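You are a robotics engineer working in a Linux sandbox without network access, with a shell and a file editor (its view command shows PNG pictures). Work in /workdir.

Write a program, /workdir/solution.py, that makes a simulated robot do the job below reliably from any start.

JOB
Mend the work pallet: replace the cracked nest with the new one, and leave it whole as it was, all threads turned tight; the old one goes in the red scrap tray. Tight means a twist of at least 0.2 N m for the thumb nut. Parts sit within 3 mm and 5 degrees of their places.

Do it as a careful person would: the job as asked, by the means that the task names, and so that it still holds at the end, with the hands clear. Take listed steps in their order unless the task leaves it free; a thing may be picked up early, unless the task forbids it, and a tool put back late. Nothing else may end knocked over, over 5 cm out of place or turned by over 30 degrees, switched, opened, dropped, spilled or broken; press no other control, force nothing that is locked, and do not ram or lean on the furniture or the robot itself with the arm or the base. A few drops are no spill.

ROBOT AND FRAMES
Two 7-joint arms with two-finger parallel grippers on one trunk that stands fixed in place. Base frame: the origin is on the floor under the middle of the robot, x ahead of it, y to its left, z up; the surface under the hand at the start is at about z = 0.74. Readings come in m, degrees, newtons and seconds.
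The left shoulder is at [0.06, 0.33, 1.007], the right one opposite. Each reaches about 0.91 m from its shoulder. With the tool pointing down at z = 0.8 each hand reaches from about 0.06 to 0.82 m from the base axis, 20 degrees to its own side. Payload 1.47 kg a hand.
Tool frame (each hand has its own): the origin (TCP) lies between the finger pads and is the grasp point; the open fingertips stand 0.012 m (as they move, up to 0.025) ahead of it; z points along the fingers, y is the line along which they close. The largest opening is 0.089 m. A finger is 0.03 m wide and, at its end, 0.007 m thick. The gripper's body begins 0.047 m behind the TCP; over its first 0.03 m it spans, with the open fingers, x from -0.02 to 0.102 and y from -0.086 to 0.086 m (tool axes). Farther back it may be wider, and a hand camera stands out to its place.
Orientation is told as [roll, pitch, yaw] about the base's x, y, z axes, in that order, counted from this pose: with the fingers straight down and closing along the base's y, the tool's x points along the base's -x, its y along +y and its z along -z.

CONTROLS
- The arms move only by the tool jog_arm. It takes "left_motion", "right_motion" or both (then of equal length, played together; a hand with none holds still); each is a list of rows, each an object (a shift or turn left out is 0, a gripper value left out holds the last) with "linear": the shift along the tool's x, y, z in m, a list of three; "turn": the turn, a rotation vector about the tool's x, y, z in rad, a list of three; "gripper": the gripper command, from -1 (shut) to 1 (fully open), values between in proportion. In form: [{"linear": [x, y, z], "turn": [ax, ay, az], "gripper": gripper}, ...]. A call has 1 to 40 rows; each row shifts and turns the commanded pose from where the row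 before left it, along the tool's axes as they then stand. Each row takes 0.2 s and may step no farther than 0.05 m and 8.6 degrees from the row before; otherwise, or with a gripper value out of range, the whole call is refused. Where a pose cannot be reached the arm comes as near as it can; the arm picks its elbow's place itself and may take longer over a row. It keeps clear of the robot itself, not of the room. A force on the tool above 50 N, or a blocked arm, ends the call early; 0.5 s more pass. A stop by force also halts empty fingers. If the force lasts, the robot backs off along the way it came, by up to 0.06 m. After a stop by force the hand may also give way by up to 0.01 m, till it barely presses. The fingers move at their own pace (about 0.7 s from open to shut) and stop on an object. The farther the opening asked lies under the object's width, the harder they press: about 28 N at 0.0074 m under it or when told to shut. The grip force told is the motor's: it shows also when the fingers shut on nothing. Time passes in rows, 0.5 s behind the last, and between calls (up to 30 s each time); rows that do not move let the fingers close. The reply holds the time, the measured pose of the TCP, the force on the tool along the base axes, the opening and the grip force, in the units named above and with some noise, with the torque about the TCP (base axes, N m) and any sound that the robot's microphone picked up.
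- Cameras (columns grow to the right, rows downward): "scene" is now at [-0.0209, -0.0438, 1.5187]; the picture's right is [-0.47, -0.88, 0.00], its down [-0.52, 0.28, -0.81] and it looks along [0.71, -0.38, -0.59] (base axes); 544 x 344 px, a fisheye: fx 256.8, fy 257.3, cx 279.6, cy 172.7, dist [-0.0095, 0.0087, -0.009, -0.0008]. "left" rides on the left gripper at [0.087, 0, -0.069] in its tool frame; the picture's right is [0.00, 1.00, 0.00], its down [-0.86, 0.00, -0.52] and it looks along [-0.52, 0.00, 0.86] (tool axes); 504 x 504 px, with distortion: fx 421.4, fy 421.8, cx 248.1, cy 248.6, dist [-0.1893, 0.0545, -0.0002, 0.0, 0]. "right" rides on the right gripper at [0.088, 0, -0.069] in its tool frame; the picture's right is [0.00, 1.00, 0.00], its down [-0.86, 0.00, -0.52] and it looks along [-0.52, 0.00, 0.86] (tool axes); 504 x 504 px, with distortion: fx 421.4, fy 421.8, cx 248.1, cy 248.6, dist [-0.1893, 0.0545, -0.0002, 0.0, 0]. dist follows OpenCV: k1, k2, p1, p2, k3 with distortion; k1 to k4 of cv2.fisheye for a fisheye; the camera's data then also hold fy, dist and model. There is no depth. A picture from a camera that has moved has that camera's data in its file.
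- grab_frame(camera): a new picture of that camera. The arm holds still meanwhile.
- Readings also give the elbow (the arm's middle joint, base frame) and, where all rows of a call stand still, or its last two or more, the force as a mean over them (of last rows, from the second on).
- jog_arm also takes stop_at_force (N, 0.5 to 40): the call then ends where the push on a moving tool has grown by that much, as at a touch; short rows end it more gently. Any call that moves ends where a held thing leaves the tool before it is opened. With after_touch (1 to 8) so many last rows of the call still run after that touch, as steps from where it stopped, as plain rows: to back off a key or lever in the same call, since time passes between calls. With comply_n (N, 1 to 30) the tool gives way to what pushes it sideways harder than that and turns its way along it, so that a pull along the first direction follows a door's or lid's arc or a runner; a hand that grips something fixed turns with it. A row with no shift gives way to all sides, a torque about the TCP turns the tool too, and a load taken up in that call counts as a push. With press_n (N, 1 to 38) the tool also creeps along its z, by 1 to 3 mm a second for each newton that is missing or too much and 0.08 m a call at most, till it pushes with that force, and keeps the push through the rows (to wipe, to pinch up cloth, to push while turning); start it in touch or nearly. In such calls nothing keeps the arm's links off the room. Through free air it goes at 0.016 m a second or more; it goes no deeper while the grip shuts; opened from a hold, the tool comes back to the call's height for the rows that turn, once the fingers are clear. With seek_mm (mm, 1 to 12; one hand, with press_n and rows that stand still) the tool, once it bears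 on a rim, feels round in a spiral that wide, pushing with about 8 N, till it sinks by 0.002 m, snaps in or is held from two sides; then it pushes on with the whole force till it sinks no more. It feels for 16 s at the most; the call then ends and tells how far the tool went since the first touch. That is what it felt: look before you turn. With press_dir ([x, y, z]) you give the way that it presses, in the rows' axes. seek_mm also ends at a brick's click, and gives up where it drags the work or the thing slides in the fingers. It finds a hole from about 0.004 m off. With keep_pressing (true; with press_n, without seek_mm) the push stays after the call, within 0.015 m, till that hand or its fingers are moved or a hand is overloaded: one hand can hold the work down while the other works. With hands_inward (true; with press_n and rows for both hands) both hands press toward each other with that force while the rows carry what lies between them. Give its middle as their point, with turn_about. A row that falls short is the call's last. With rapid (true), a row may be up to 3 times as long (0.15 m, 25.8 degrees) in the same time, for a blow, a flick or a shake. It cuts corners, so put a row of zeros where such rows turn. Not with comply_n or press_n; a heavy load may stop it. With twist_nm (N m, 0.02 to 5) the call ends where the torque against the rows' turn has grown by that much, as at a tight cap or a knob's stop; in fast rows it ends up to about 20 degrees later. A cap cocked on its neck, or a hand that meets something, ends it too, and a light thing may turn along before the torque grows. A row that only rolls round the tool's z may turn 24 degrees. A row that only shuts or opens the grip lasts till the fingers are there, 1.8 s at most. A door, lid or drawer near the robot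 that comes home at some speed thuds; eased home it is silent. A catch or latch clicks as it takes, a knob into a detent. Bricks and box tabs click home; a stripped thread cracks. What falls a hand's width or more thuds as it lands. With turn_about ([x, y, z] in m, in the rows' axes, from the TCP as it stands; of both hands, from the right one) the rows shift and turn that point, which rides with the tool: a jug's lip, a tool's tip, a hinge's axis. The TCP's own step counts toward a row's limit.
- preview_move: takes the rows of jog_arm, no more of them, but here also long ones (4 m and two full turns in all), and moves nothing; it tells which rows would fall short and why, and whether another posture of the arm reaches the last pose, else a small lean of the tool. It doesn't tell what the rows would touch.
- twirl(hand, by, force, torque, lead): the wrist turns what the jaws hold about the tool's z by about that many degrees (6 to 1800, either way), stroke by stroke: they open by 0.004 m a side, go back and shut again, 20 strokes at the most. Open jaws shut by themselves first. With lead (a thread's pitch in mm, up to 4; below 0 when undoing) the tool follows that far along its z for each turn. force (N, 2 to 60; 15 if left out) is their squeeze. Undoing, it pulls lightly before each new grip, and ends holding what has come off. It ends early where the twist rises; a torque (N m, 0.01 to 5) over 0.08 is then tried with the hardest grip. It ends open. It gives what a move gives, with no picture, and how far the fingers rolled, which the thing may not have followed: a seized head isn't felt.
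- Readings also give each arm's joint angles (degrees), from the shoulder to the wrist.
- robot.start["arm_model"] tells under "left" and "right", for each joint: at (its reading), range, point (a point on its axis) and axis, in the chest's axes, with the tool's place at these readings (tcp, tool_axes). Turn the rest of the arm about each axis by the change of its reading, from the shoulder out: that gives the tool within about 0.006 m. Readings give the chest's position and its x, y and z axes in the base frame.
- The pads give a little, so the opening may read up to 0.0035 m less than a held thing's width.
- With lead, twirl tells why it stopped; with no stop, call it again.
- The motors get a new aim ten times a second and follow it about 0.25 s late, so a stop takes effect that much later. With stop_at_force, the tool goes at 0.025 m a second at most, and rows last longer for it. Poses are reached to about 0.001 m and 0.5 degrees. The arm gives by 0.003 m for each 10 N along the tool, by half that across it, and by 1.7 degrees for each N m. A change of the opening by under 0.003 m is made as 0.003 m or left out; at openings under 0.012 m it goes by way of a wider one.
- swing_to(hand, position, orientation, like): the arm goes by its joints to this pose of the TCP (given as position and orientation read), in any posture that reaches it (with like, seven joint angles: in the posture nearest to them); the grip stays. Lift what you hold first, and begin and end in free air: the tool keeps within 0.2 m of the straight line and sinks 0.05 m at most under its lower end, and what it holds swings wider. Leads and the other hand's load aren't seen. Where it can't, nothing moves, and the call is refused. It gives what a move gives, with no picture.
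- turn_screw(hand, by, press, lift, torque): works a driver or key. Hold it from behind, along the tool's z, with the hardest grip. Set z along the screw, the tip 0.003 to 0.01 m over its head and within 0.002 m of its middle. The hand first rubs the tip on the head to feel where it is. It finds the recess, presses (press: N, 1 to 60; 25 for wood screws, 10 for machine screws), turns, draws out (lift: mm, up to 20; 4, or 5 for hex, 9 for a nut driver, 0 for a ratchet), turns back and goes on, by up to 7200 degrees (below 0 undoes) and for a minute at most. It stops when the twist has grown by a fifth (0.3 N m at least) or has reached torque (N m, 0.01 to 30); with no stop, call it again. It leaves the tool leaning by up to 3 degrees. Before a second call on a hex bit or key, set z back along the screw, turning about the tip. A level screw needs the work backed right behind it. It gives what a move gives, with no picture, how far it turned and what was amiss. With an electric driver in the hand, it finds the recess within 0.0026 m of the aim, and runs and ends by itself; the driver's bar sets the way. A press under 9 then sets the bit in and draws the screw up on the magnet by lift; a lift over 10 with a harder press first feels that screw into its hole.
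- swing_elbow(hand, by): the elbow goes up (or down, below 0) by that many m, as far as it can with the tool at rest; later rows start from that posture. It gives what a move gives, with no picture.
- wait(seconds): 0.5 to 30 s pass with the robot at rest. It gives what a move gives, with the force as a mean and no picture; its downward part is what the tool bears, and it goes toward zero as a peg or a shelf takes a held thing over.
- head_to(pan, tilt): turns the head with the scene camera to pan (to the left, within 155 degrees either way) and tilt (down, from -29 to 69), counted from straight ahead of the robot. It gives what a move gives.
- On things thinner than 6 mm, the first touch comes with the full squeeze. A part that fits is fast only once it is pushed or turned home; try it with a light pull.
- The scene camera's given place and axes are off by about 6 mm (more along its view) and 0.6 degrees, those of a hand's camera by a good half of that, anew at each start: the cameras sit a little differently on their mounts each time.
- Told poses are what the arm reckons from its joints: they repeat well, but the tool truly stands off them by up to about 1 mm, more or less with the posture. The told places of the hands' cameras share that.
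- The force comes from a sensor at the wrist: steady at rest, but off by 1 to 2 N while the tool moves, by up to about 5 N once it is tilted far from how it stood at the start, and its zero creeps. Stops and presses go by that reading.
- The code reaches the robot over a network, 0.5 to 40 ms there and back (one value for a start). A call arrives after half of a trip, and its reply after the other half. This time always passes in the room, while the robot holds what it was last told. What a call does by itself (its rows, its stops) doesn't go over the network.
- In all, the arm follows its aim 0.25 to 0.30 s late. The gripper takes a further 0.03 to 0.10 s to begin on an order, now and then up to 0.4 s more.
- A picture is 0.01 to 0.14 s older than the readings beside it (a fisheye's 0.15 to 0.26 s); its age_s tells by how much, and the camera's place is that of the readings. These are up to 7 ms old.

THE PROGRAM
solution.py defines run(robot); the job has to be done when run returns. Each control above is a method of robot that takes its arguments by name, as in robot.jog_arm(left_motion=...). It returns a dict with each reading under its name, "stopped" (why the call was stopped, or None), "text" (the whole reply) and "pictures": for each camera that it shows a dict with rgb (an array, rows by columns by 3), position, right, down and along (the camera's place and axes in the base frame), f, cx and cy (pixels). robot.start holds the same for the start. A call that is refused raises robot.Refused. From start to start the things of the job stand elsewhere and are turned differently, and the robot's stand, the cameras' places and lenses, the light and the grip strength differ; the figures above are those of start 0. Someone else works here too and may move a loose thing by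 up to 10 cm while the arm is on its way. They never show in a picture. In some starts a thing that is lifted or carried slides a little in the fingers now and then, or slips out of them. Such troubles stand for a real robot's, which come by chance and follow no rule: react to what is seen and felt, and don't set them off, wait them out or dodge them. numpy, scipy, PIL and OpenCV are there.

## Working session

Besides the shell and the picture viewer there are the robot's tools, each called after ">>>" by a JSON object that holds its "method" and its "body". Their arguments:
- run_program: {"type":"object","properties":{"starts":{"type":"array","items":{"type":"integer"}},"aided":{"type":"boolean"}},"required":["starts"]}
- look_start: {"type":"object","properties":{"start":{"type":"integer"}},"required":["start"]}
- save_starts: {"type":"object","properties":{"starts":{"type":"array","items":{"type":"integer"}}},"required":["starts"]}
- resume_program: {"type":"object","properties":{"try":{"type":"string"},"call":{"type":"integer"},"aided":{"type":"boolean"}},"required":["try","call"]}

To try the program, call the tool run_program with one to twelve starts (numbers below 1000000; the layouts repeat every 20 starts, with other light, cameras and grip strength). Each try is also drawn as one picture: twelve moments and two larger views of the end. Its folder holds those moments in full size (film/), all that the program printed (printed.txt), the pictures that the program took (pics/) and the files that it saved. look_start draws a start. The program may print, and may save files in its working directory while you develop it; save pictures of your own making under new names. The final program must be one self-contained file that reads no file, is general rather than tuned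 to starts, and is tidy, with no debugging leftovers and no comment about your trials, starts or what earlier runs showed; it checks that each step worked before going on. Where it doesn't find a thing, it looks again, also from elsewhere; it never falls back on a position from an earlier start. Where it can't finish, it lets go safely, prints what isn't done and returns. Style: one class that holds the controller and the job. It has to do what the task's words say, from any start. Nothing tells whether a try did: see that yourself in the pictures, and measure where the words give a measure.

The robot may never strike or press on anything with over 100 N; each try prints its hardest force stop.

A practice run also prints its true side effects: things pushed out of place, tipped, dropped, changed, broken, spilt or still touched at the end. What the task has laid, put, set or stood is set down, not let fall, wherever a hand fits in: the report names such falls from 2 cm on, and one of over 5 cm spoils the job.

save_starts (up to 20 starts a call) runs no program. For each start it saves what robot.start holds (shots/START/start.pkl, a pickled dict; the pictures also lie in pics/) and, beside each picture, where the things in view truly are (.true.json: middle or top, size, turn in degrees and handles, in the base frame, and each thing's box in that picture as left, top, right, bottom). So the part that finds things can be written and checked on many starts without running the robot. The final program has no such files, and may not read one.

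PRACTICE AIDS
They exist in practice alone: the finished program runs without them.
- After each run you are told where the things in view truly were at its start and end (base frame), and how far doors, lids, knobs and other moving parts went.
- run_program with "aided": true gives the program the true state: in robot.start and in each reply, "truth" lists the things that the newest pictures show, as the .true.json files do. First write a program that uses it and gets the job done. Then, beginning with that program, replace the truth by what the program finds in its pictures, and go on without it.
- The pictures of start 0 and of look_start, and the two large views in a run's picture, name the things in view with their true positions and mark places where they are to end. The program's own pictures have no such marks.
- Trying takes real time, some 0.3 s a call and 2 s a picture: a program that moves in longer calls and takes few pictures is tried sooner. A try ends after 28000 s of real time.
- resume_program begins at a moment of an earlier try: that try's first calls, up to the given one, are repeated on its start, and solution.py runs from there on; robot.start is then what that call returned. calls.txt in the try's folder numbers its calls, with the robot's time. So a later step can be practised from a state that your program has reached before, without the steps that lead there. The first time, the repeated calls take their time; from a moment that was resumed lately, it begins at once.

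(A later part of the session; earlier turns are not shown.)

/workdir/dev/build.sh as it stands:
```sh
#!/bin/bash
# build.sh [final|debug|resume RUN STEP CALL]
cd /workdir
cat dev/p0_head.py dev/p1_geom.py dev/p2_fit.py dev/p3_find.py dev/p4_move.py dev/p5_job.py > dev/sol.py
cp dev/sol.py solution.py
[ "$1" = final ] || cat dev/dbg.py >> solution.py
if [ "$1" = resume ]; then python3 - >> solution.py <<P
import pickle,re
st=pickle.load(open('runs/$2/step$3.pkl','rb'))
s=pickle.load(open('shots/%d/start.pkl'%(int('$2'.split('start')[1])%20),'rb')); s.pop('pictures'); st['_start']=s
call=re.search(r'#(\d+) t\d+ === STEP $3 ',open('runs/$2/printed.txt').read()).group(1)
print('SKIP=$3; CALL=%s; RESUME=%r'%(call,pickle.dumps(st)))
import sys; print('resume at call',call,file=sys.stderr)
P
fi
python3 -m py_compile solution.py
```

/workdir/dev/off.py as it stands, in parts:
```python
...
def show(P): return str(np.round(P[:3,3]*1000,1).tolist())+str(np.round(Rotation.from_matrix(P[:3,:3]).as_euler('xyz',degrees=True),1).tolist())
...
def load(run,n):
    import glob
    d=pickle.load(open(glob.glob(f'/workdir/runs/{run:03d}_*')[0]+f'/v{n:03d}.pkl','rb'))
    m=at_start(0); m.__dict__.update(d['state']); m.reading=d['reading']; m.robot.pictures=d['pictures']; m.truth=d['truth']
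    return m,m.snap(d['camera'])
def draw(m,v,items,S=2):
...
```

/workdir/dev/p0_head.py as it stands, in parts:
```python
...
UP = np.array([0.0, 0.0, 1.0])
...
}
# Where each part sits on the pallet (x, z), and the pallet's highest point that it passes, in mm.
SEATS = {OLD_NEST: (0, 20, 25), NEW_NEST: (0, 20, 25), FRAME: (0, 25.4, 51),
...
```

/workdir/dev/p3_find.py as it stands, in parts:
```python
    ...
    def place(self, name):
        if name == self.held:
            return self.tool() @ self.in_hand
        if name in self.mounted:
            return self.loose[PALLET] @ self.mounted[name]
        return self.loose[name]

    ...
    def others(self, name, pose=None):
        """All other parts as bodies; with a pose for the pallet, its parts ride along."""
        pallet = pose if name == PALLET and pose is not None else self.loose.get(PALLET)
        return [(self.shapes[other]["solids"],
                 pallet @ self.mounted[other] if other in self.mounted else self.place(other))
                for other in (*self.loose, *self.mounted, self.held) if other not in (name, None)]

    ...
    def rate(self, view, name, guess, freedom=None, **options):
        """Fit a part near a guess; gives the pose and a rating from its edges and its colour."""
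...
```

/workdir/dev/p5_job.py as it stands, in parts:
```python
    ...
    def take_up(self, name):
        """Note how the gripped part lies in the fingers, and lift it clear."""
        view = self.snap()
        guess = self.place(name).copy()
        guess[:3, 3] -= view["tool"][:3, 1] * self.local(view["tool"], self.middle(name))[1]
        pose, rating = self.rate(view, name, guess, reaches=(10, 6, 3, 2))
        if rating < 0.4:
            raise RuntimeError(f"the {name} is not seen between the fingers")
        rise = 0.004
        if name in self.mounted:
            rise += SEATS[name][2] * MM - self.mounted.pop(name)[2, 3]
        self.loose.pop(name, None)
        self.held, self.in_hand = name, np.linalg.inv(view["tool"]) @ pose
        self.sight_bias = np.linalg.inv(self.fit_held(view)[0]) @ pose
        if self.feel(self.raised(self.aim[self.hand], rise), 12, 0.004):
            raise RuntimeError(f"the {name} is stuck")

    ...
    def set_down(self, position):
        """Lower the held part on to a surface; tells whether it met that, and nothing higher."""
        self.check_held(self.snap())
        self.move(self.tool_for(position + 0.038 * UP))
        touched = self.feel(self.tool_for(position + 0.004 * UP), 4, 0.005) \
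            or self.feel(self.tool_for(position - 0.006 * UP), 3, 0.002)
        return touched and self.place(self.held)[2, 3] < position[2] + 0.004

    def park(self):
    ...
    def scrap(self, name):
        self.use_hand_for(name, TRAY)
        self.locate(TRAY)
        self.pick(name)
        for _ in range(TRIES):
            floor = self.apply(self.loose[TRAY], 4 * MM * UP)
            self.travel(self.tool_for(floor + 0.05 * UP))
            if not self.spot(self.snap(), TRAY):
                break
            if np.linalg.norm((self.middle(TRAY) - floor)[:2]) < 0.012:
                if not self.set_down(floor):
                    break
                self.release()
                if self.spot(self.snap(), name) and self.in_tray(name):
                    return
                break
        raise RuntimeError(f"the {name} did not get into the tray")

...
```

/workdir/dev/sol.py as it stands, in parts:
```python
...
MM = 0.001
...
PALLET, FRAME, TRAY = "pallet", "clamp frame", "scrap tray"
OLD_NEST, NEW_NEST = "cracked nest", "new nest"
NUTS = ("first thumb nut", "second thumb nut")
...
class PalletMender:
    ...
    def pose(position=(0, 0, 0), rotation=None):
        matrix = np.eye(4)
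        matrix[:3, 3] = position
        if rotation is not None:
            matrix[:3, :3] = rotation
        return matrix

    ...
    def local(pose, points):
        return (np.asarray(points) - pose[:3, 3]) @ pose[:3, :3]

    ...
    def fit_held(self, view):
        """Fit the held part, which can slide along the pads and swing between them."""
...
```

```bash
cd /workdir; head -c 11000 runs/011_start13/printed.txt
```

```text
#0 t0 === STEP 0 survey () cpu 0.3
#7 t9 spot pallet True [0.77] [412.9, 27.1, 744.6][0.0, 0.0, 78.0] [([0.414, 0.028], 0.74, -102.0, 0)]
#18 t23   touch [ 0.6 -0.5  8.5]
#19 t24 calibrated left [-0.7, -1.9, 4.9][-0.3, 0.3, 0.0] 0.7404777777777778 [0.66] [414.0, 27.7, 740.5][0.0, 0.0, 77.8]
#19 t24 === STEP 1 take_off ('first thumb nut',) cpu 1.4
#22 t27 spot pallet True [0.97] [414.1, 28.1, 740.5][0.0, 0.0, 77.9] [([0.414, 0.028], 0.74, -102.0, 0)]
#22 t27 spot first thumb nut True [0.89] [-54.2, -0.1, 35.0][0.0, 0.0, 0.0] [([0.425, 0.08], 0.775, -102.0, 0), ([0.402, -0.025], 0.775, -102.0, 0)]
#27 t33   jog 6 [6] False [0.402, -0.0247, 0.8189] 92.6 F [-2.5, 2.6, 6.8] Mz -0.04 w 0.0274
#44 t113 spot pallet True [0.98] [414.8, 28.4, 740.5][0.0, 0.0, 77.7] [([0.414, 0.028], 0.74, -103.0, 0)]
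#44 t113 spot first thumb nut True [0.89] [-54.1, 0.1, 41.2][0.0, 0.0, 0.0] [([0.426, 0.081], 0.775, -102.0, 0), ([0.402, -0.024], 0.781, -73.0, 0)]
#48 t117   wrench (-0.35, 0.0)
#50 t119   wrench (-1.23, -0.01)
#52 t120 took first thumb nut [0.9, 0.98] [-1.2, -0.4, 36.8][179.9, 0.1, -169.7] bias [1.0, 0.3, -1.2][-0.0, 0.3, 0.0] w 0.0281
#54 t123 held first thumb nut [0.95] [-1.4, -0.4, 36.9][179.9, 0.1, -169.7] [([0.426, 0.081], 0.775, -102.0, 0), ([0.307, 0.139], 0.785, -72.0, 0)]
#57 t128   touch [0.3 0.1 5. ]
#60 t129 spot first thumb nut True [0.96] [308.5, 138.5, 740.5][0.0, 0.0, 67.6] [([0.426, 0.081], 0.775, -102.0, 0), ([0.308, 0.139], 0.74, -72.0, 0)]
#60 t129 === STEP 2 take_off ('second thumb nut',) cpu 1.9
#63 t132 spot pallet True [0.9] [414.7, 28.0, 740.5][0.0, 0.0, 77.6] [([0.414, 0.028], 0.74, -103.0, 0)]
#63 t132 spot second thumb nut True [0.94] [54.2, -0.1, 35.3][0.0, 0.0, 0.0] [([0.426, 0.081], 0.775, -102.0, 0), ([0.308, 0.139], 0.74, -72.0, 0)]
#68 t138   jog 6 [6] False [0.4264, 0.0804, 0.8179] 92.4 F [-2.6, 1.6, 6.5] Mz -0.04 w 0.027
#85 t218 spot pallet True [0.92] [415.9, 28.0, 740.5][0.0, 0.0, 78.4] [([0.415, 0.028], 0.74, -102.0, 0)]
#85 t218 spot second thumb nut True [0.96] [54.3, 0.0, 41.3][0.0, 0.0, -0.0] [([0.426, 0.081], 0.781, -71.0, 0), ([0.308, 0.139], 0.74, -72.0, 0)]
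#89 t223   wrench (-0.35, 0.0)
#91 t225   wrench (-1.29, -0.01)
#93 t226 took second thumb nut [0.91, 0.94] [-1.6, -0.4, 36.9][179.7, -0.0, -170.0] bias [0.7, 0.2, -0.8][-0.1, 0.3, 0.0] w 0.0281
#95 t228 held second thumb nut [0.96] [-1.6, -0.4, 36.8][179.7, 0.1, -170.0] [([0.299, 0.066], 0.785, -72.0, 0), ([0.308, 0.139], 0.74, -72.0, 0)]
#98 t233   touch [-0.5 -0.1  5.5]
#101 t235 spot second thumb nut True [0.99] [299.9, 67.3, 740.5][0.0, 0.0, 68.6] [([0.299, 0.067], 0.74, -72.0, 0), ([0.308, 0.139], 0.74, -72.0, 0)]
#101 t235 === STEP 3 take_off ('clamp frame',) cpu 2.5
#104 t237 spot pallet True [0.82] [416.2, 28.0, 740.5][0.0, 0.0, 78.4] [([0.415, 0.028], 0.74, -102.0, 0)]
#104 t237 spot clamp frame True [0.98] [-0.3, -0.1, 25.4][0.0, 0.0, 0.1] [([0.415, 0.028], 0.765, -102.0, 0)]
#109 t243 took clamp frame [0.81, 0.94] [-0.6, -0.5, 24.3][179.8, -0.1, -179.9] bias [0.1, -0.0, -0.6][-0.0, 0.2, -0.0] w 0.0521
#111 t246 held clamp frame [0.91] [-0.6, -0.5, 24.2][179.8, -0.1, -179.9] [([0.355, -0.148], 0.784, -102.0, 0)]
#114 t250   touch [ 0.3 -0.1  6.3]
#117 t252 spot clamp frame True [0.76] [357.2, -148.7, 740.5][0.0, 0.0, 78.5] [([0.356, -0.148], 0.74, -102.0, 0)]
#117 t252 === STEP 4 scrap ('cracked nest',) cpu 2.9
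#122 t262 spot pallet True [1.0] [417.4, 25.6, 731.6][0.0, 0.0, 78.4] [([0.415, 0.028], 0.74, -102.0, 0)]
#133 t276   touch [ 0.3 -0.4  7.6]
#134 t277 calibrated right [0.7, 1.5, -7.8][-0.2, 0.3, -0.3] 0.7395777777777778 [0.99] [415.2, 27.4, 739.6][0.0, 0.0, 78.8]
#136 t280 spot scrap tray True [0.93, 0.95, 0.94, 0.94, 0.93] [512.1, -179.9, 739.6][0.0, 0.0, 90.4] [([0.51, -0.18], 0.74, -90.0, 0)]
#139 t285 spot pallet True [0.94] [415.0, 27.4, 739.6][0.0, 0.0, 78.6] [([0.415, 0.028], 0.74, -102.0, 0)]
#139 t285 spot cracked nest True [0.94] [0.5, -0.2, 20.0][0.0, 0.0, 0.3] [([0.415, 0.028], 0.76, -102.0, 0)]
#144 t290 took cracked nest [0.88, 0.73, 0.74, 0.72, 0.53, 0.67, 0.65, 0.46, 0.55, 0.52] [-1.3, -0.4, 35.5][-179.7, 0.2, -0.4] bias [-2.0, -0.1, 3.8][0.0, 5.7, 0.2] w 0.0319
#146 t294 spot scrap tray True [0.99, 0.59, 0.66, 0.69, 0.68] [509.7, -181.9, 739.6][0.0, 0.0, 90.6] [([0.51, -0.18], 0.74, -90.0, 0)]
#147 t294 held cracked nest [0.91] [-3.4, -0.2, 31.4][-179.6, -6.0, -0.7] [([0.512, -0.179], 0.794, -102.0, 0)]
#149 t297   touch [ 0.8 -0.4  3.3]
Mishap: the cracked nest did not get into the tray.
#151 t301 held cracked nest [0.98] [-3.5, -0.3, 31.4][-179.6, -6.1, -0.7] [([0.293, -0.052], 0.777, -102.0, 6)]
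#153 t304   touch [1.  1.  3.4]
#155 t306 held cracked nest [0.95] [-3.5, -0.2, 31.4][-179.6, -6.3, -0.8] [([0.293, 0.006], 0.778, -102.0, 6)]
#157 t309   touch [0.3 0.3 3.3]
#159 t313 held cracked nest [0.98] [-3.5, -0.2, 31.4][-179.6, -6.4, -0.8] [([0.341, 0.214], 0.779, -102.0, 6)]
#161 t316   touch [-0.5  0.4  3.5]
#163 t320 held cracked nest [0.94] [-3.5, -0.3, 31.3][-179.6, -6.4, -0.7] [([0.29, -0.108], 0.776, -102.0, 6)]
#165 t323   touch [0.8 0.5 3.6]
#167 t327 held cracked nest [0.92] [-3.6, -0.2, 31.4][-179.7, -6.5, -0.9] [([0.37, 0.174], 0.779, -102.0, 7)]
#169 t330   touch [0.3 0.1 3.4]
Mishap: the cracked nest could not be set down.
#171 t336 held cracked nest [0.98] [-3.7, -0.2, 31.3][-179.7, -6.7, -0.8] [([0.338, -0.279], 0.78, -102.0, 5)]
#173 t339   touch [0.5 0.3 3.7]
#175 t341 held cracked nest [0.99] [-3.6, -0.2, 31.3][-179.7, -6.7, -0.8] [([0.397, -0.306], 0.777, -102.0, 6)]
#177 t344   touch [-0.2 -0.2  3.1]
#179 t347 held cracked nest [0.95] [-3.6, -0.2, 31.2][-179.7, -7.0, -0.8] [([0.285, -0.15], 0.779, -102.0, 6)]
#181 t350   touch [0.1 0.3 3.9]
#183 t355 held cracked nest [0.94] [-3.7, -0.2, 31.2][-179.7, -7.1, -0.9] [([0.546, -0.023], 0.776, -102.0, 6)]
#185 t358   touch [ 0.2 -0.1  3.5]
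#187 t363 held cracked nest [0.93] [-3.7, -0.2, 31.2][-179.7, -7.1, -0.9] [([0.293, 0.206], 0.778, -102.0, 6)]
#189 t366   touch [0.  0.2 3.8]
Mishap: the cracked nest could not be set down.
#191 t372 held cracked nest [0.94] [-3.7, -0.1, 31.2][-179.8, -7.2, -0.9] [([0.342, -0.343], 0.779, -102.0, 6)]
#193 t375   touch [1.1 0.  3.7]
#195 t382 held cracked nest [0.93] [-3.8, -0.2, 31.3][-179.8, -7.2, -0.8] [([0.557, 0.034], 0.776, -102.0, 6)]
#197 t385   touch [ 0.8 -0.4  3.4]
#199 t390 held cracked nest [0.93] [-3.8, -0.2, 31.3][-179.8, -7.2, -0.8] [([0.385, -0.261], 0.779, -102.0, 6)]
#201 t393   touch [-0.3  0.8  3.5]
#203 t396 held cracked nest [0.92] [-3.8, -0.1, 31.3][-179.8, -7.4, -0.8] [([0.454, -0.339], 0.778, -102.0, 6)]
#205 t399   touch [0.  0.7 3.7]
#207 t405 held cracked nest [0.91] [-3.8, -0.2, 31.3][-179.8, -7.5, -0.8] [([0.295, 0.247], 0.78, -102.0, 6)]
#209 t408   touch [1.6 0.1 3.1]
Mishap: the cracked nest could not be set down.
#211 t415 held cracked nest [0.95] [-3.8, -0.1, 31.2][-179.8, -7.6, -1.0] [([0.393, -0.359], 0.775, -102.0, 6)]
#213 t418   touch [-0.2  0.4  3.8]
#215 t421 held cracked nest [0.94] [-3.8, -0.1, 31.2][-179.9, -7.6, -1.0] [([0.517, -0.339], 0.776, -102.0, 6)]
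#217 t424   touch [ 0.1 -0.8  3.9]
#219 t426 held cracked nest [0.92] [-3.8, -0.1, 31.2][-179.9, -7.6, -0.9] [([0.581, -0.337], 0.777, -102.0, 6)]
#221 t429   touch [0.4 0.6 4.1]
#223 t432 held cracked nest [0.85] [-3.6, 0.1, 30.1][-179.9, -8.5, -1.1] [([0.485, -0.366], 0.777, -103.0, 6)]
#225 t435   touch [-0.   0.1  5. ]
#227 t439 held cracked nest [0.95] [-3.7, -0.0, 31.0][-180.0, -7.8, -1.0] [([0.665, -0.194], 0.775, -103.0, 7)]
#229 t442   touch [-0.   0.1  4.1]
Mishap: the cracked nest could not be set down.
#231 t445 held cracked nest [0.97] [-3.8, -0.1, 31.1][180.0, -7.8, -0.9] [([0.64, -0.306], 0.777, -103.0, 6)]
#233 t448   touch [-0.8 -0.5  4.1]
#235 t450 held cracked nest [0.95] [-3.7, -0.0, 31.1][180.0, -7.9, -1.0] [([0.55, -0.314], 0.777, -102.0, 6)]
#237 t454   touch [0.9 0.1 4. ]
#239 t457 held cracked nest [0.3, 0.3, 0.21, 0.14, 0.31, 0.2, 0.21, 0.17, 0.16] [-3.7, -0.0, 31.1][180.0, -7.9, -1.0] [([0.652, -0.146], 0.777, -102.0, 6)]
Mishap: the cracked nest is not seen clearly in the fingers.
Not done: put the cracked nest in the scrap tray; fit the new nest; fit the clamp frame; screw the first thumb nut tight; screw the second thumb nut tight; check the pallet
```

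View /workdir/runs/011_start13/film.png

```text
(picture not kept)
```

```bash
cd /workdir/dev && cat > t6.py <<'P'
from off import *
ims=[]
for n,names in((143,[OLD_NEST]),(147,[OLD_NEST,TRAY]),(104,[FRAME,PALLET]),(111,[FRAME]),(54,[NUTS[0]]),(85,[NUTS[1],PALLET])):
    m,v=load(11,n); it=[]
    for name in names:
        if name==m.held: p,r=m.fit_held(v); print(n,name,r,show(np.linalg.inv(v['tool'])@p))
        else: p,r=m.rate(v,name,m.place(name)); print(n,name,r,show(p))
        it.append((name,p))
    ims.append(cv2.resize(draw(m,v,it),None,fx=.65,fy=.65,interpolation=cv2.INTER_AREA))
cv2.imwrite('/workdir/pics/m.png',np.vstack([np.hstack(ims[k:k+3]) for k in (0,3)]))
P
python3 t6.py
```

```text
143 cracked nest 0.8793875267813346 [415.7, 27.7, 759.6][0.0, 0.0, 79.5]
147 cracked nest 0.9067400593284919 [-1.4, -0.4, 35.2][-179.7, -0.3, -0.5]
147 scrap tray 0.986329386437029 [509.7, -182.0, 739.6][0.0, 0.0, 90.6]
104 clamp frame 0.9847319278346618 [416.2, 27.7, 765.9][0.0, 0.0, 78.4]
104 pallet 0.8152585262641935 [416.2, 28.0, 740.5][0.0, 0.0, 78.4]
111 clamp frame 0.9063012787272706 [-0.5, -0.4, 23.7][179.8, 0.1, -180.0]
54 first thumb nut 0.9541792091056805 [-0.3, -0.4, 35.7][179.9, 0.3, -169.7]
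85 second thumb nut 0.9310237453653684 [426.8, 81.1, 781.9][0.0, 0.0, 77.6]
85 pallet 0.9248043889897674 [415.9, 28.0, 740.5][0.0, 0.0, 78.4]
```

View /workdir/pics/m.png

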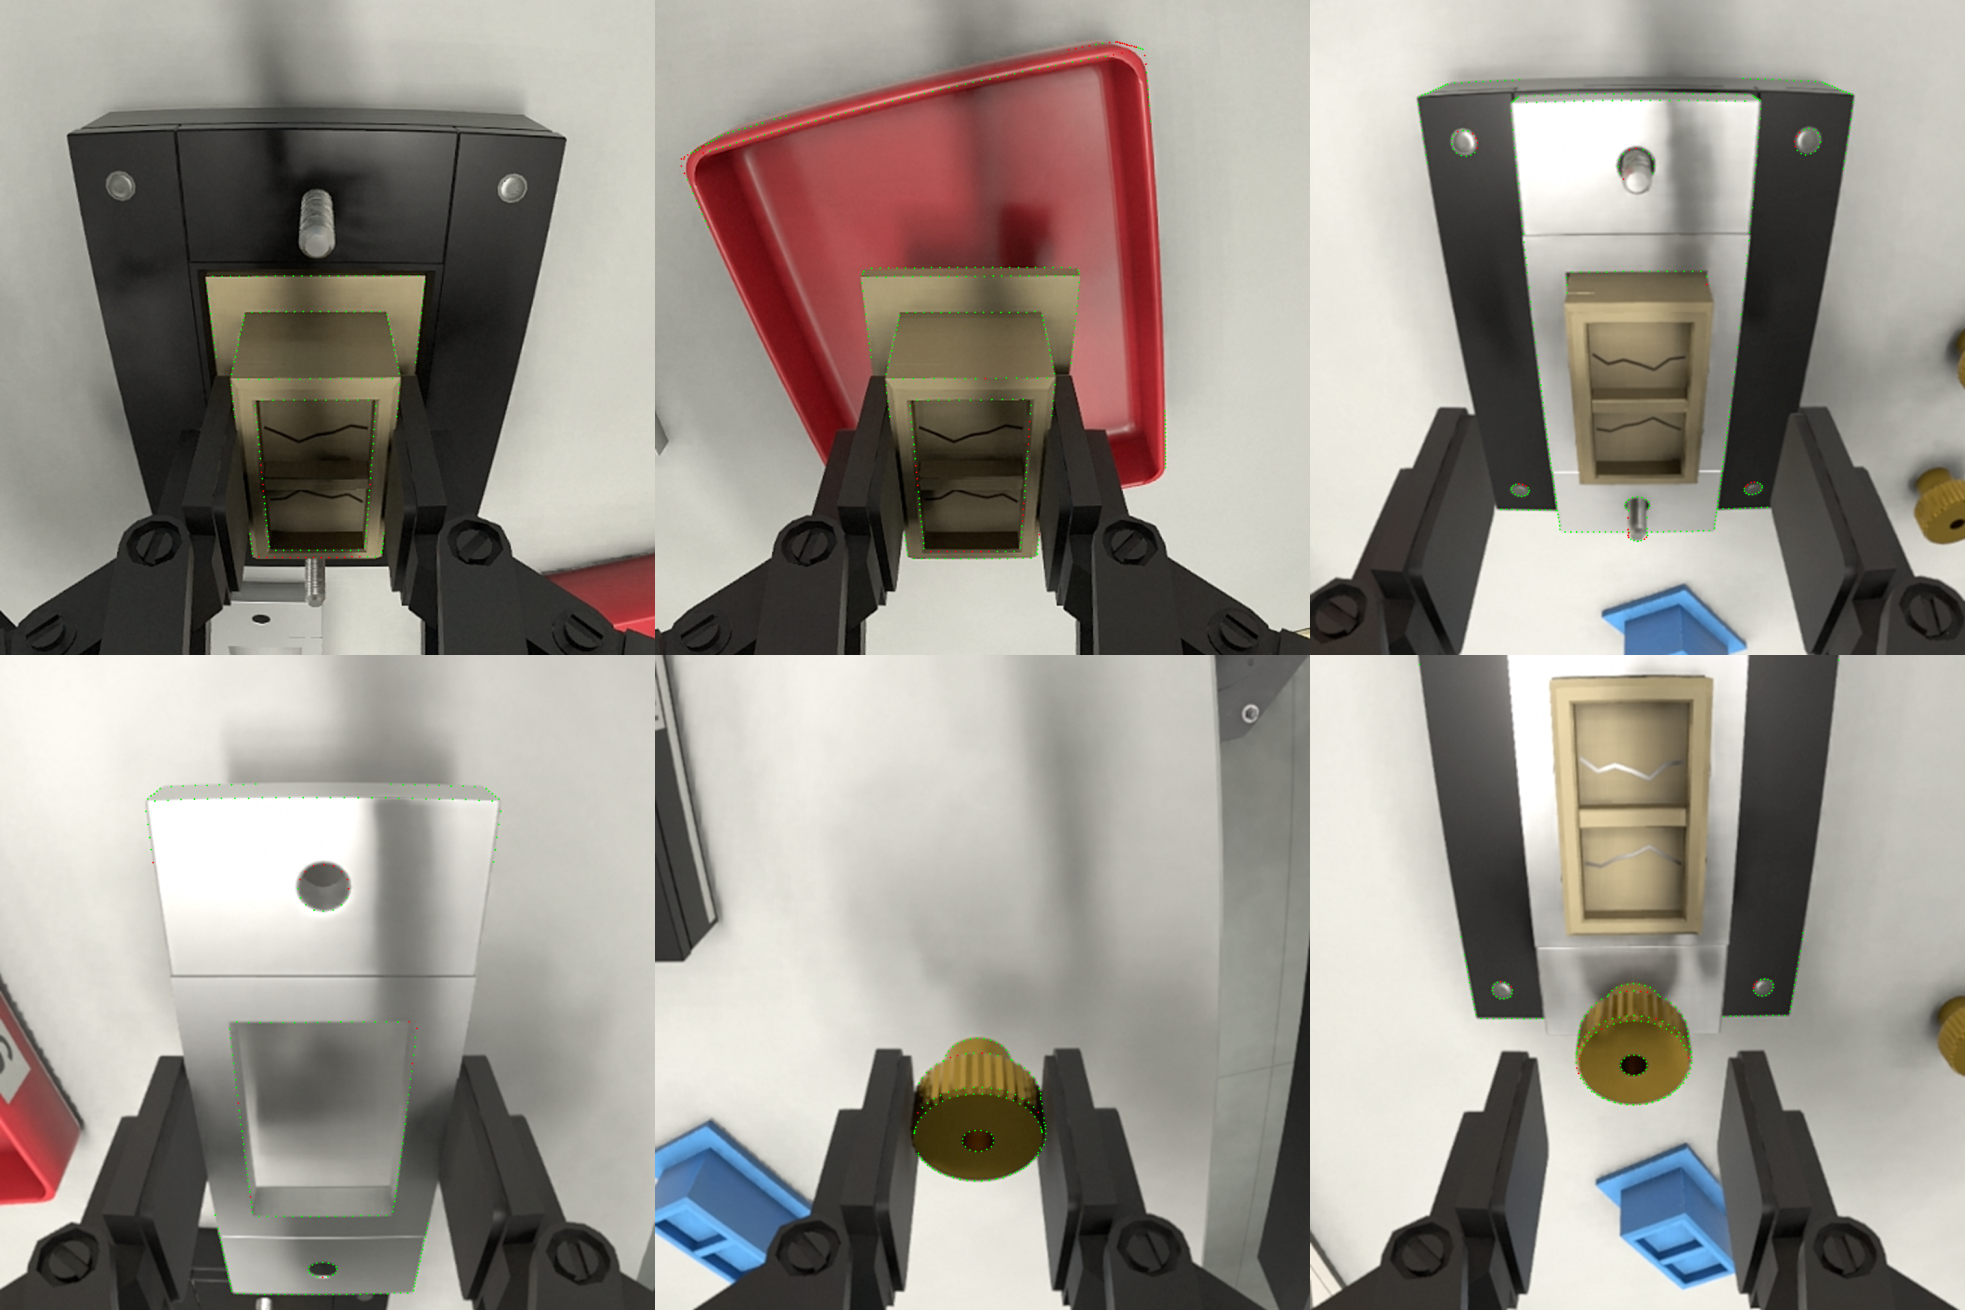

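```bash
cd /workdir && python3 - <<'P'
p='dev/p5_job.py'; s=open(p).read()
s=s.replace('''        self.sight_bias = np.linalg.inv(self.fit_held(view)[0]) @ pose
''','''        afloat = self.rate(view, name, pose, (5 * MM, 0.3 * MM, 5 * MM, 0, 0, 0), axes=view["tool"],
                           reaches=(3, 2, 2))[0]
        self.sight_bias = self.pose(np.clip(self.local(afloat, pose[:3, 3]), -1.5 * MM, 1.5 * MM))
''')
s=s.replace("< position[2] + 0.004\n","< position[2] + 0.008\n")
open(p,'w').write(s)
P
dev/build.sh resume 011_start13 4
```

```text
resume at call 117
```

>>> {"method": "resume_program", "body": {"try": "011_start13", "call": 117, "aided": true}}

```text
start 13: the program ran to its end; ended at 455 s after 171 calls; force stops 0; side effects: none; picture: runs/012_start13/film.png
truly, at the start (base frame, m): number four pallet middle [0.414, 0.028, 0.763], turned -102.0 degrees; new nest middle [0.434, 0.225, 0.755], turned 109.0 degrees; clamp frame middle [0.414, 0.028, 0.77], turned -102.0 degrees; thumb nut middle [0.425, 0.08, 0.787], turned -102.0 degrees; thumb nut middle [0.402, -0.025, 0.787], turned -102.0 degrees; cracked nest middle [0.414, 0.028, 0.775], turned -102.0 degrees; red scrap tray top [0.51, -0.18, 0.744], turned -90.0 degrees; red scrap tray middle [0.51, -0.18, 0.755], turned -90.0 degrees; pallet leaflet middle [0.721, 0.114, 0.873], turned -101.0 degrees
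truly, at the end (base frame, m): number four pallet middle [0.415, 0.028, 0.763], turned -102.0 degrees; new nest middle [0.434, 0.225, 0.755], turned 109.0 degrees; clamp frame middle [0.356, -0.148, 0.745], turned -102.0 degrees; thumb nut middle [0.299, 0.067, 0.752], turned -72.0 degrees; thumb nut middle [0.308, 0.139, 0.752], turned -72.0 degrees; cracked nest middle [0.512, -0.177, 0.759], turned -102.0 degrees; red scrap tray top [0.51, -0.18, 0.744], turned -90.0 degrees; red scrap tray middle [0.51, -0.18, 0.755], turned -90.0 degrees
 0.24] [510.8, -178.8, 744.2][0.0, 0.0, 77.9] [([0.512, -0.177], 0.744, -102.0, 0)]
#250 t412 spot cracked nest False [0.0, 0.0, 0.0, 0.0, 0.0] [510.8, -178.8, 744.2][0.0, 0.0, 77.9] [([0.512, -0.177], 0.744, -102.0, 0)]
#252 t415 spot cracked nest False [0.0, 0.0, 0.0, 0.0, 0.0] [510.8, -178.8, 744.2][0.0, 0.0, 77.9] [([0.512, -0.177], 0.744, -102.0, 0)]
Mishap: the cracked nest was not found.
#256 t420 spot pallet True [1.0] [415.6, 27.1, 739.8][0.0, 0.0, 78.3] [([0.415, 0.028], 0.74, -102.0, 0)]
#258 t422 spot scrap tray True [0.85, 0.85, 0.85, 0.85, 0.83] [511.1, -179.8, 739.8][0.0, 0.0, 89.9] [([0.51, -0.18], 0.74, -90.0, 0)]
#261 t427 spot cracked nest False [0.0, 0.0, 0.0, 0.0, 0.0] [510.8, -178.8, 744.2][0.0, 0.0, 77.9] [([0.512, -0.177], 0.744, -102.0, 0)]
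#263 t430 spot cracked nest False [0.0, 0.0, 0.0, 0.0, 0.0] [510.8, -178.8, 744.2][0.0, 0.0, 77.9] [([0.512, -0.177], 0.744, -102.0, 0)]
#265 t432 spot cracked nest False [0.0, 0.0, 0.0, 0.0, 0.0] [510.8, -178.8, 744.2][0.0, 0.0, 77.9] [([0.512, -0.177], 0.744, -102.0, 0)]
#269 t436 spot cracked nest False [0.0, 0.0, 0.0, 0.0, 0.0] [510.8, -178.8, 744.2][0.0, 0.0, 77.9] [([0.512, -0.177], 0.744, -102.0, 0)]
#271 t437 spot cracked nest False [0.0, 0.0, 0.0, 0.0, 0.0] [510.8, -178.8, 744.2][0.0, 0.0, 77.9] [([0.512, -0.177], 0.744, -102.0, 0)]
#273 t438 spot cracked nest False [0.0, 0.0, 0.0, 0.0, 0.0] [510.8, -178.8, 744.2][0.0, 0.0, 77.9] [([0.512, -0.177], 0.744, -102.0, 0)]
#275 t440 spot cracked nest False [0.0, 0.0, 0.0, 0.0, 0.0] [510.8, -178.8, 744.2][0.0, 0.0, 77.9] [([0.512, -0.177], 0.744, -102.0, 0)]
#277 t441 spot cracked nest False [0.0, 0.0, 0.0, 0.0, 0.0] [510.8, -178.8, 744.2][0.0, 0.0, 77.9] [([0.512, -0.177], 0.744, -102.0, 0)]
#279 t443 spot cracked nest False [0.0, 0.0, 0.0, 0.0, 0.0] [510.8, -178.8, 744.2][0.0, 0.0, 77.9] [([0.512, -0.177], 0.744, -102.0, 0)]
#281 t446 spot cracked nest False [0.0, 0.25, 0.22, 0.25, 0.18] [510.8, -178.8, 744.2][0.0, 0.0, 77.9] [([0.512, -0.177], 0.744, -102.0, 0)]
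#283 t449 spot cracked nest False [0.0, 0.0, 0.0, 0.0, 0.0] [510.8, -178.8, 744.2][0.0, 0.0, 77.9] [([0.512, -0.177], 0.744, -102.0, 0)]
#285 t452 spot cracked nest False [0.0, 0.0, 0.0, 0.0, 0.0] [510.8, -178.8, 744.2][0.0, 0.0, 77.9] [([0.512, -0.177], 0.744, -102.0, 0)]
Mishap: the cracked nest was not found.
Not done: put the cracked nest in the scrap tray; fit the new nest; fit the clamp frame; screw the first thumb nut tight; screw the second thumb nut tight; check the pallet
```

```bash
cd /workdir; head -n 14 runs/012_start13/printed.txt | cut -c1-220; cd dev; cat > t7.py <<'P'
from off import *
import sys
ims=[]
run=int(sys.argv[1]); name=eval(sys.argv[2])
for n in map(int,sys.argv[3:]):
    m,v=load(run,n); im=v['rgb'][...,::-1].copy(); mk=im.copy(); mk[v['colour'][name]]=(255,0,255); ims.append(np.vstack([im,mk]))
cv2.imwrite('/workdir/pics/m.png',np.hstack(ims))
P
ls ../runs/012_start13/v1[4-6]*
```

```text
#117 t252 === STEP 4 scrap ('cracked nest',) cpu 0.5
#122 t262 spot pallet True [1.0] [417.7, 25.6, 731.3][0.0, 0.0, 78.4] [([0.415, 0.028], 0.74, -102.0, 0)]
#133 t276   touch [ 0.8 -0.   7.8]
#134 t277 calibrated right [1.6, 2.3, -8.1][-0.0, 0.1, 0.3] 0.7397777777777778 [0.99] [415.2, 27.1, 739.8][0.0, 0.0, 78.1]
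#136 t280 spot scrap tray True [0.93, 0.94, 0.94, 0.94, 0.93] [510.5, -179.2, 739.8][0.0, 0.0, 90.0] [([0.51, -0.18], 0.74, -90.0, 0)]
#139 t285 spot pallet True [0.94] [415.3, 27.0, 739.8][0.0, 0.0, 78.1] [([0.415, 0.028], 0.74, -102.0, 0)]
#139 t285 spot cracked nest True [0.96] [0.3, -0.1, 20.0][0.0, 0.0, 0.3] [([0.415, 0.028], 0.76, -102.0, 0)]
#144 t290 took cracked nest [0.86, 0.93] [-1.4, -0.3, 36.2][-179.9, -0.2, 0.5] bias [-0.2, -0.0, -0.4][0.0, 0.0, 0.0] w 0.0319
#146 t294 spot scrap tray True [0.98, 0.71, 0.6, 0.71, 0.59] [510.0, -181.8, 739.8][0.0, 0.0, 89.9] [([0.51, -0.18], 0.74, -90.0, 0)]
#147 t294 held cracked nest [0.92] [-1.5, -0.2, 35.8][-179.9, -0.6, 0.5] [([0.512, -0.178], 0.794, -102.0, 0)]
#150 t298   touch [0.2 0.3 6.5]
#153 t300 spot cracked nest False [0.0, 0.0, 0.0, 0.0, 0.0] [510.8, -178.8, 744.2][0.0, 0.0, 77.9] [([0.512, -0.177], 0.744, -102.0, 0)]
Mishap: the cracked nest did not get into the tray.
#157 t306 spot pallet True [0.98] [415.2, 27.1, 739.8][0.0, 0.0, 78.2] [([0.415, 0.028], 0.74, -102.0, 0)]
../runs/012_start13/v143.pkl
../runs/012_start13/v146.pkl
../runs/012_start13/v147.pkl
../runs/012_start13/v153.pkl
../runs/012_start13/v157.pkl
../runs/012_start13/v159.pkl
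../runs/012_start13/v162.pkl
../runs/012_start13/v164.pkl
../runs/012_start13/v166.pkl
../runs/012_start13/v168.pkl
```

```bash
cd /workdir/dev; python3 t7.py 12 OLD_NEST 147 153 159 162
```

```text
(no output)
```

View /workdir/pics/m.png

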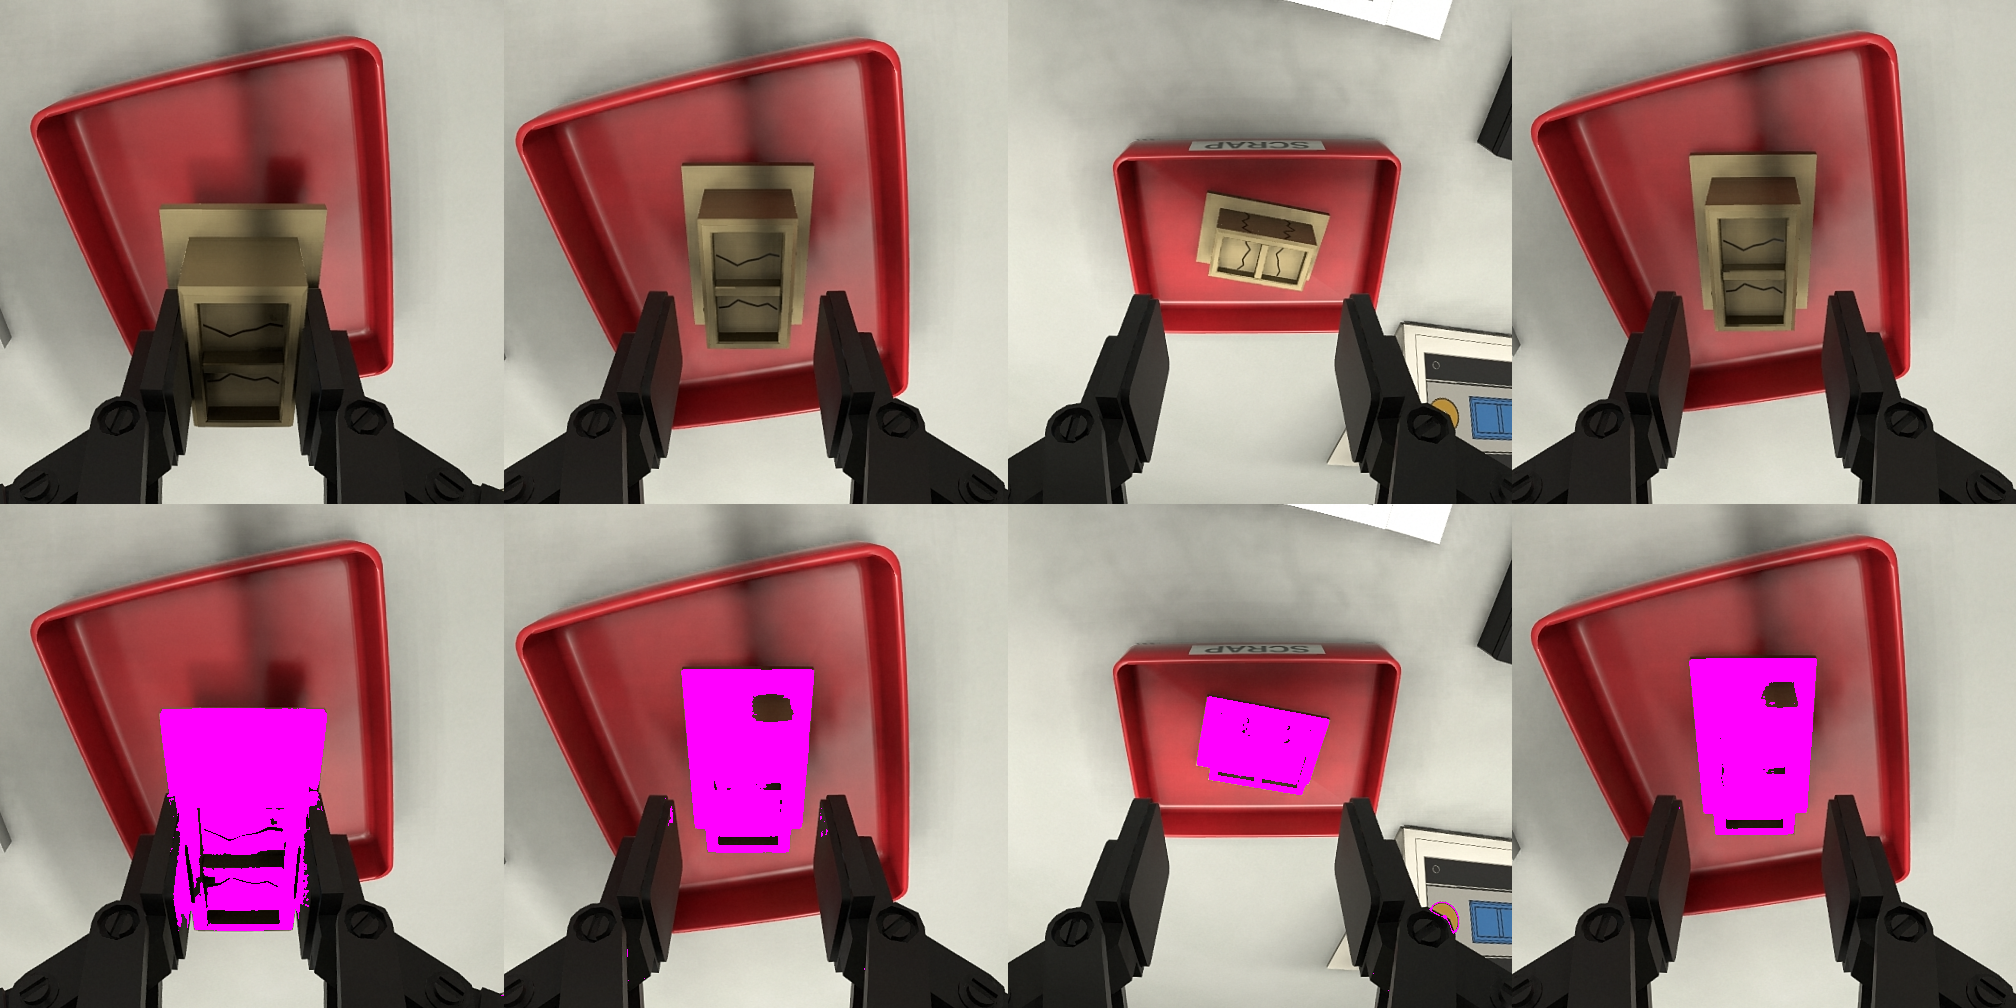

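```bash
cd /workdir && python3 - <<'P'
p='dev/p3_find.py'; s=open(p).read()
s=s.replace('''        return [(self.shapes[other]["solids"],
''','''        return [(TRAY_WALLS if other == TRAY else self.shapes[other]["solids"],
''')
open(p,'w').write(s)
p='dev/p0_head.py'; s=open(p).read()
s=s.replace('''# Where each part sits''','''TRAY_FLOOR = 4 * MM
TRAY_WALLS = [(False, np.array(centre) * MM, np.array(half) * MM) for side in (-1, 1)
              for centre, half in (((73 * side, 0, 15), (2, 60, 15)), ((0, 58 * side, 15), (75, 2, 15)))]
# Where each part sits''')
open(p,'w').write(s)
p='dev/p5_job.py'; s=open(p).read()
s=s.replace("4 * MM * UP)","TRAY_FLOOR * UP)")
open(p,'w').write(s)
P
dev/build.sh resume 011_start13 4
```

```text
resume at call 117
```

>>> {"method": "resume_program", "body": {"try": "011_start13", "call": 117, "aided": true}}

```text
start 13: the program ran to its end; ended at 626 s after 234 calls; force stops 0; side effects: none; picture: runs/013_start13/film.png
truly, at the start (base frame, m): number four pallet middle [0.414, 0.028, 0.763], turned -102.0 degrees; new nest middle [0.434, 0.225, 0.755], turned 109.0 degrees; clamp frame middle [0.414, 0.028, 0.77], turned -102.0 degrees; thumb nut middle [0.425, 0.08, 0.787], turned -102.0 degrees; thumb nut middle [0.402, -0.025, 0.787], turned -102.0 degrees; cracked nest middle [0.414, 0.028, 0.775], turned -102.0 degrees; red scrap tray top [0.51, -0.18, 0.744], turned -90.0 degrees; red scrap tray middle [0.51, -0.18, 0.755], turned -90.0 degrees; pallet leaflet middle [0.721, 0.114, 0.873], turned -101.0 degrees
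truly, at the end (base frame, m): number four pallet middle [0.43, 0.026, 0.763], turned -112.0 degrees; new nest middle [0.43, 0.026, 0.775], turned 68.0 degrees; clamp frame middle [0.43, 0.026, 0.77], turned -112.0 degrees; thumb nut middle [0.45, 0.076, 0.787], turned -98.0 degrees; thumb nut middle [0.409, -0.024, 0.787], turned -106.0 degrees; cracked nest middle [0.511, -0.18, 0.759], turned -102.0 degrees; red scrap tray top [0.51, -0.18, 0.744], turned -90.0 degrees; red scrap tray middle [0.51, -0.18, 0.755], turned -90.0 degrees

#324 t598   jog 26 [0.11] True [0.4491, 0.0764, 0.8176] 132.8 F [0.1, -0.1, -0.4] Mz -0.05 w 0.0274
#327 t601 spot pallet True [0.89] [429.9, 25.8, 740.5][0.0, 0.0, 68.8] [([0.429, 0.026], 0.74, -111.0, 0)]
#327 t601 spot second thumb nut True [0.96] [54.2, -0.1, 35.2][0.0, 0.0, -0.0] [([0.449, 0.076], 0.775, -89.0, 0), ([0.41, -0.024], 0.775, -105.0, 0)]
#331 t606   wrench (-0.19, -0.02)
#332 t607   wrench (-0.18, -0.02)
#333 t608   wrench (-0.2, -0.02)
#335 t610   jog 2 [7, True] False [0.4492, 0.0765, 0.8165] 86.8 F [-4.2, 3.2, 11.2] Mz -0.04 w 0.0281
#336 t610   jog 1 [7, True] False [0.4493, 0.0761, 0.8164] 84.6 F [-2.6, 1.5, 6.3] Mz 0.11 w 0.0277
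#337 t611   jog 1 [7, True] False [0.4493, 0.0754, 0.8164] 82.2 F [-2.6, 1.5, 6.1] Mz 0.08 w 0.0277
#338 t612   jog 1 [7, True] False [0.4492, 0.0753, 0.8161] 79.1 F [-1.9, 0.3, 5.7] Mz -0.04 w 0.0274
#339 t612   jog 1 [7, True] False [0.4491, 0.0752, 0.8159] 77.1 F [-3.2, 0.8, 7.7] Mz 0.12 w 0.0274
#340 t613   jog 1 [7, True] False [0.4493, 0.0752, 0.8157] 74.6 F [-2.0, 0.2, 5.8] Mz 0.23 w 0.027
#341 t614   jog 1 [7, True] False [0.4496, 0.0753, 0.8157] 72.2 F [-2.7, 0.7, 7.7] Mz 0.21 w 0.0274
#342 t615   jog 1 [7, True] False [0.4499, 0.0755, 0.8157] 70.0 F [-1.5, -0.1, 5.6] Mz 0.21 w 0.0274
#343 t615   jog 1 [7, True] False [0.4499, 0.0756, 0.8156] 67.1 F [-0.7, 0.3, 6.7] Mz 0.25 w 0.0274
#344 t616   jog 1 [7, True] False [0.4499, 0.0757, 0.8155] 64.9 F [-0.7, 0.3, 7.2] Mz 0.3 w 0.0274
The second thumb nut is tight at 0.30 N m.
#345 t617 === STEP 9 inspect () cpu 5.6
#347 t620 spot pallet True [0.97] [430.5, 26.7, 740.5][0.0, 0.0, 67.9] [([0.43, 0.026], 0.74, -112.0, 0)]
#347 t620 home new nest True [0.96] [0.3, 0.1, 0.6][-0.8, -0.1, 0.2] [([0.43, 0.026], 0.76, 68.0, 0)]
#347 t620 spot pallet True [0.97] [430.5, 26.7, 740.5][0.0, 0.0, 67.9] [([0.43, 0.026], 0.74, -112.0, 0)]
#347 t620 home clamp frame True [0.97] [-0.3, -0.4, 0.2][-1.0, -0.2, 0.2] [([0.43, 0.026], 0.765, -112.0, 0)]
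#347 t620 spot pallet True [0.97] [430.5, 26.7, 740.5][0.0, 0.0, 67.9] [([0.43, 0.026], 0.74, -112.0, 0)]
#347 t620 home first thumb nut True [0.97] [-0.2, 0.0, -0.1][0.0, 0.0, -0.0] [([0.45, 0.076], 0.775, -98.0, 0), ([0.409, -0.024], 0.775, -106.0, 0)]
#347 t620 spot pallet True [0.97] [430.5, 26.7, 740.5][0.0, 0.0, 67.9] [([0.43, 0.026], 0.74, -112.0, 0)]
#347 t620 home second thumb nut True [0.95] [0.2, 0.0, -0.1][0.0, 0.0, 0.0] [([0.45, 0.076], 0.775, -98.0, 0), ([0.409, -0.024], 0.775, -106.0, 0)]
The pallet is mended.
```

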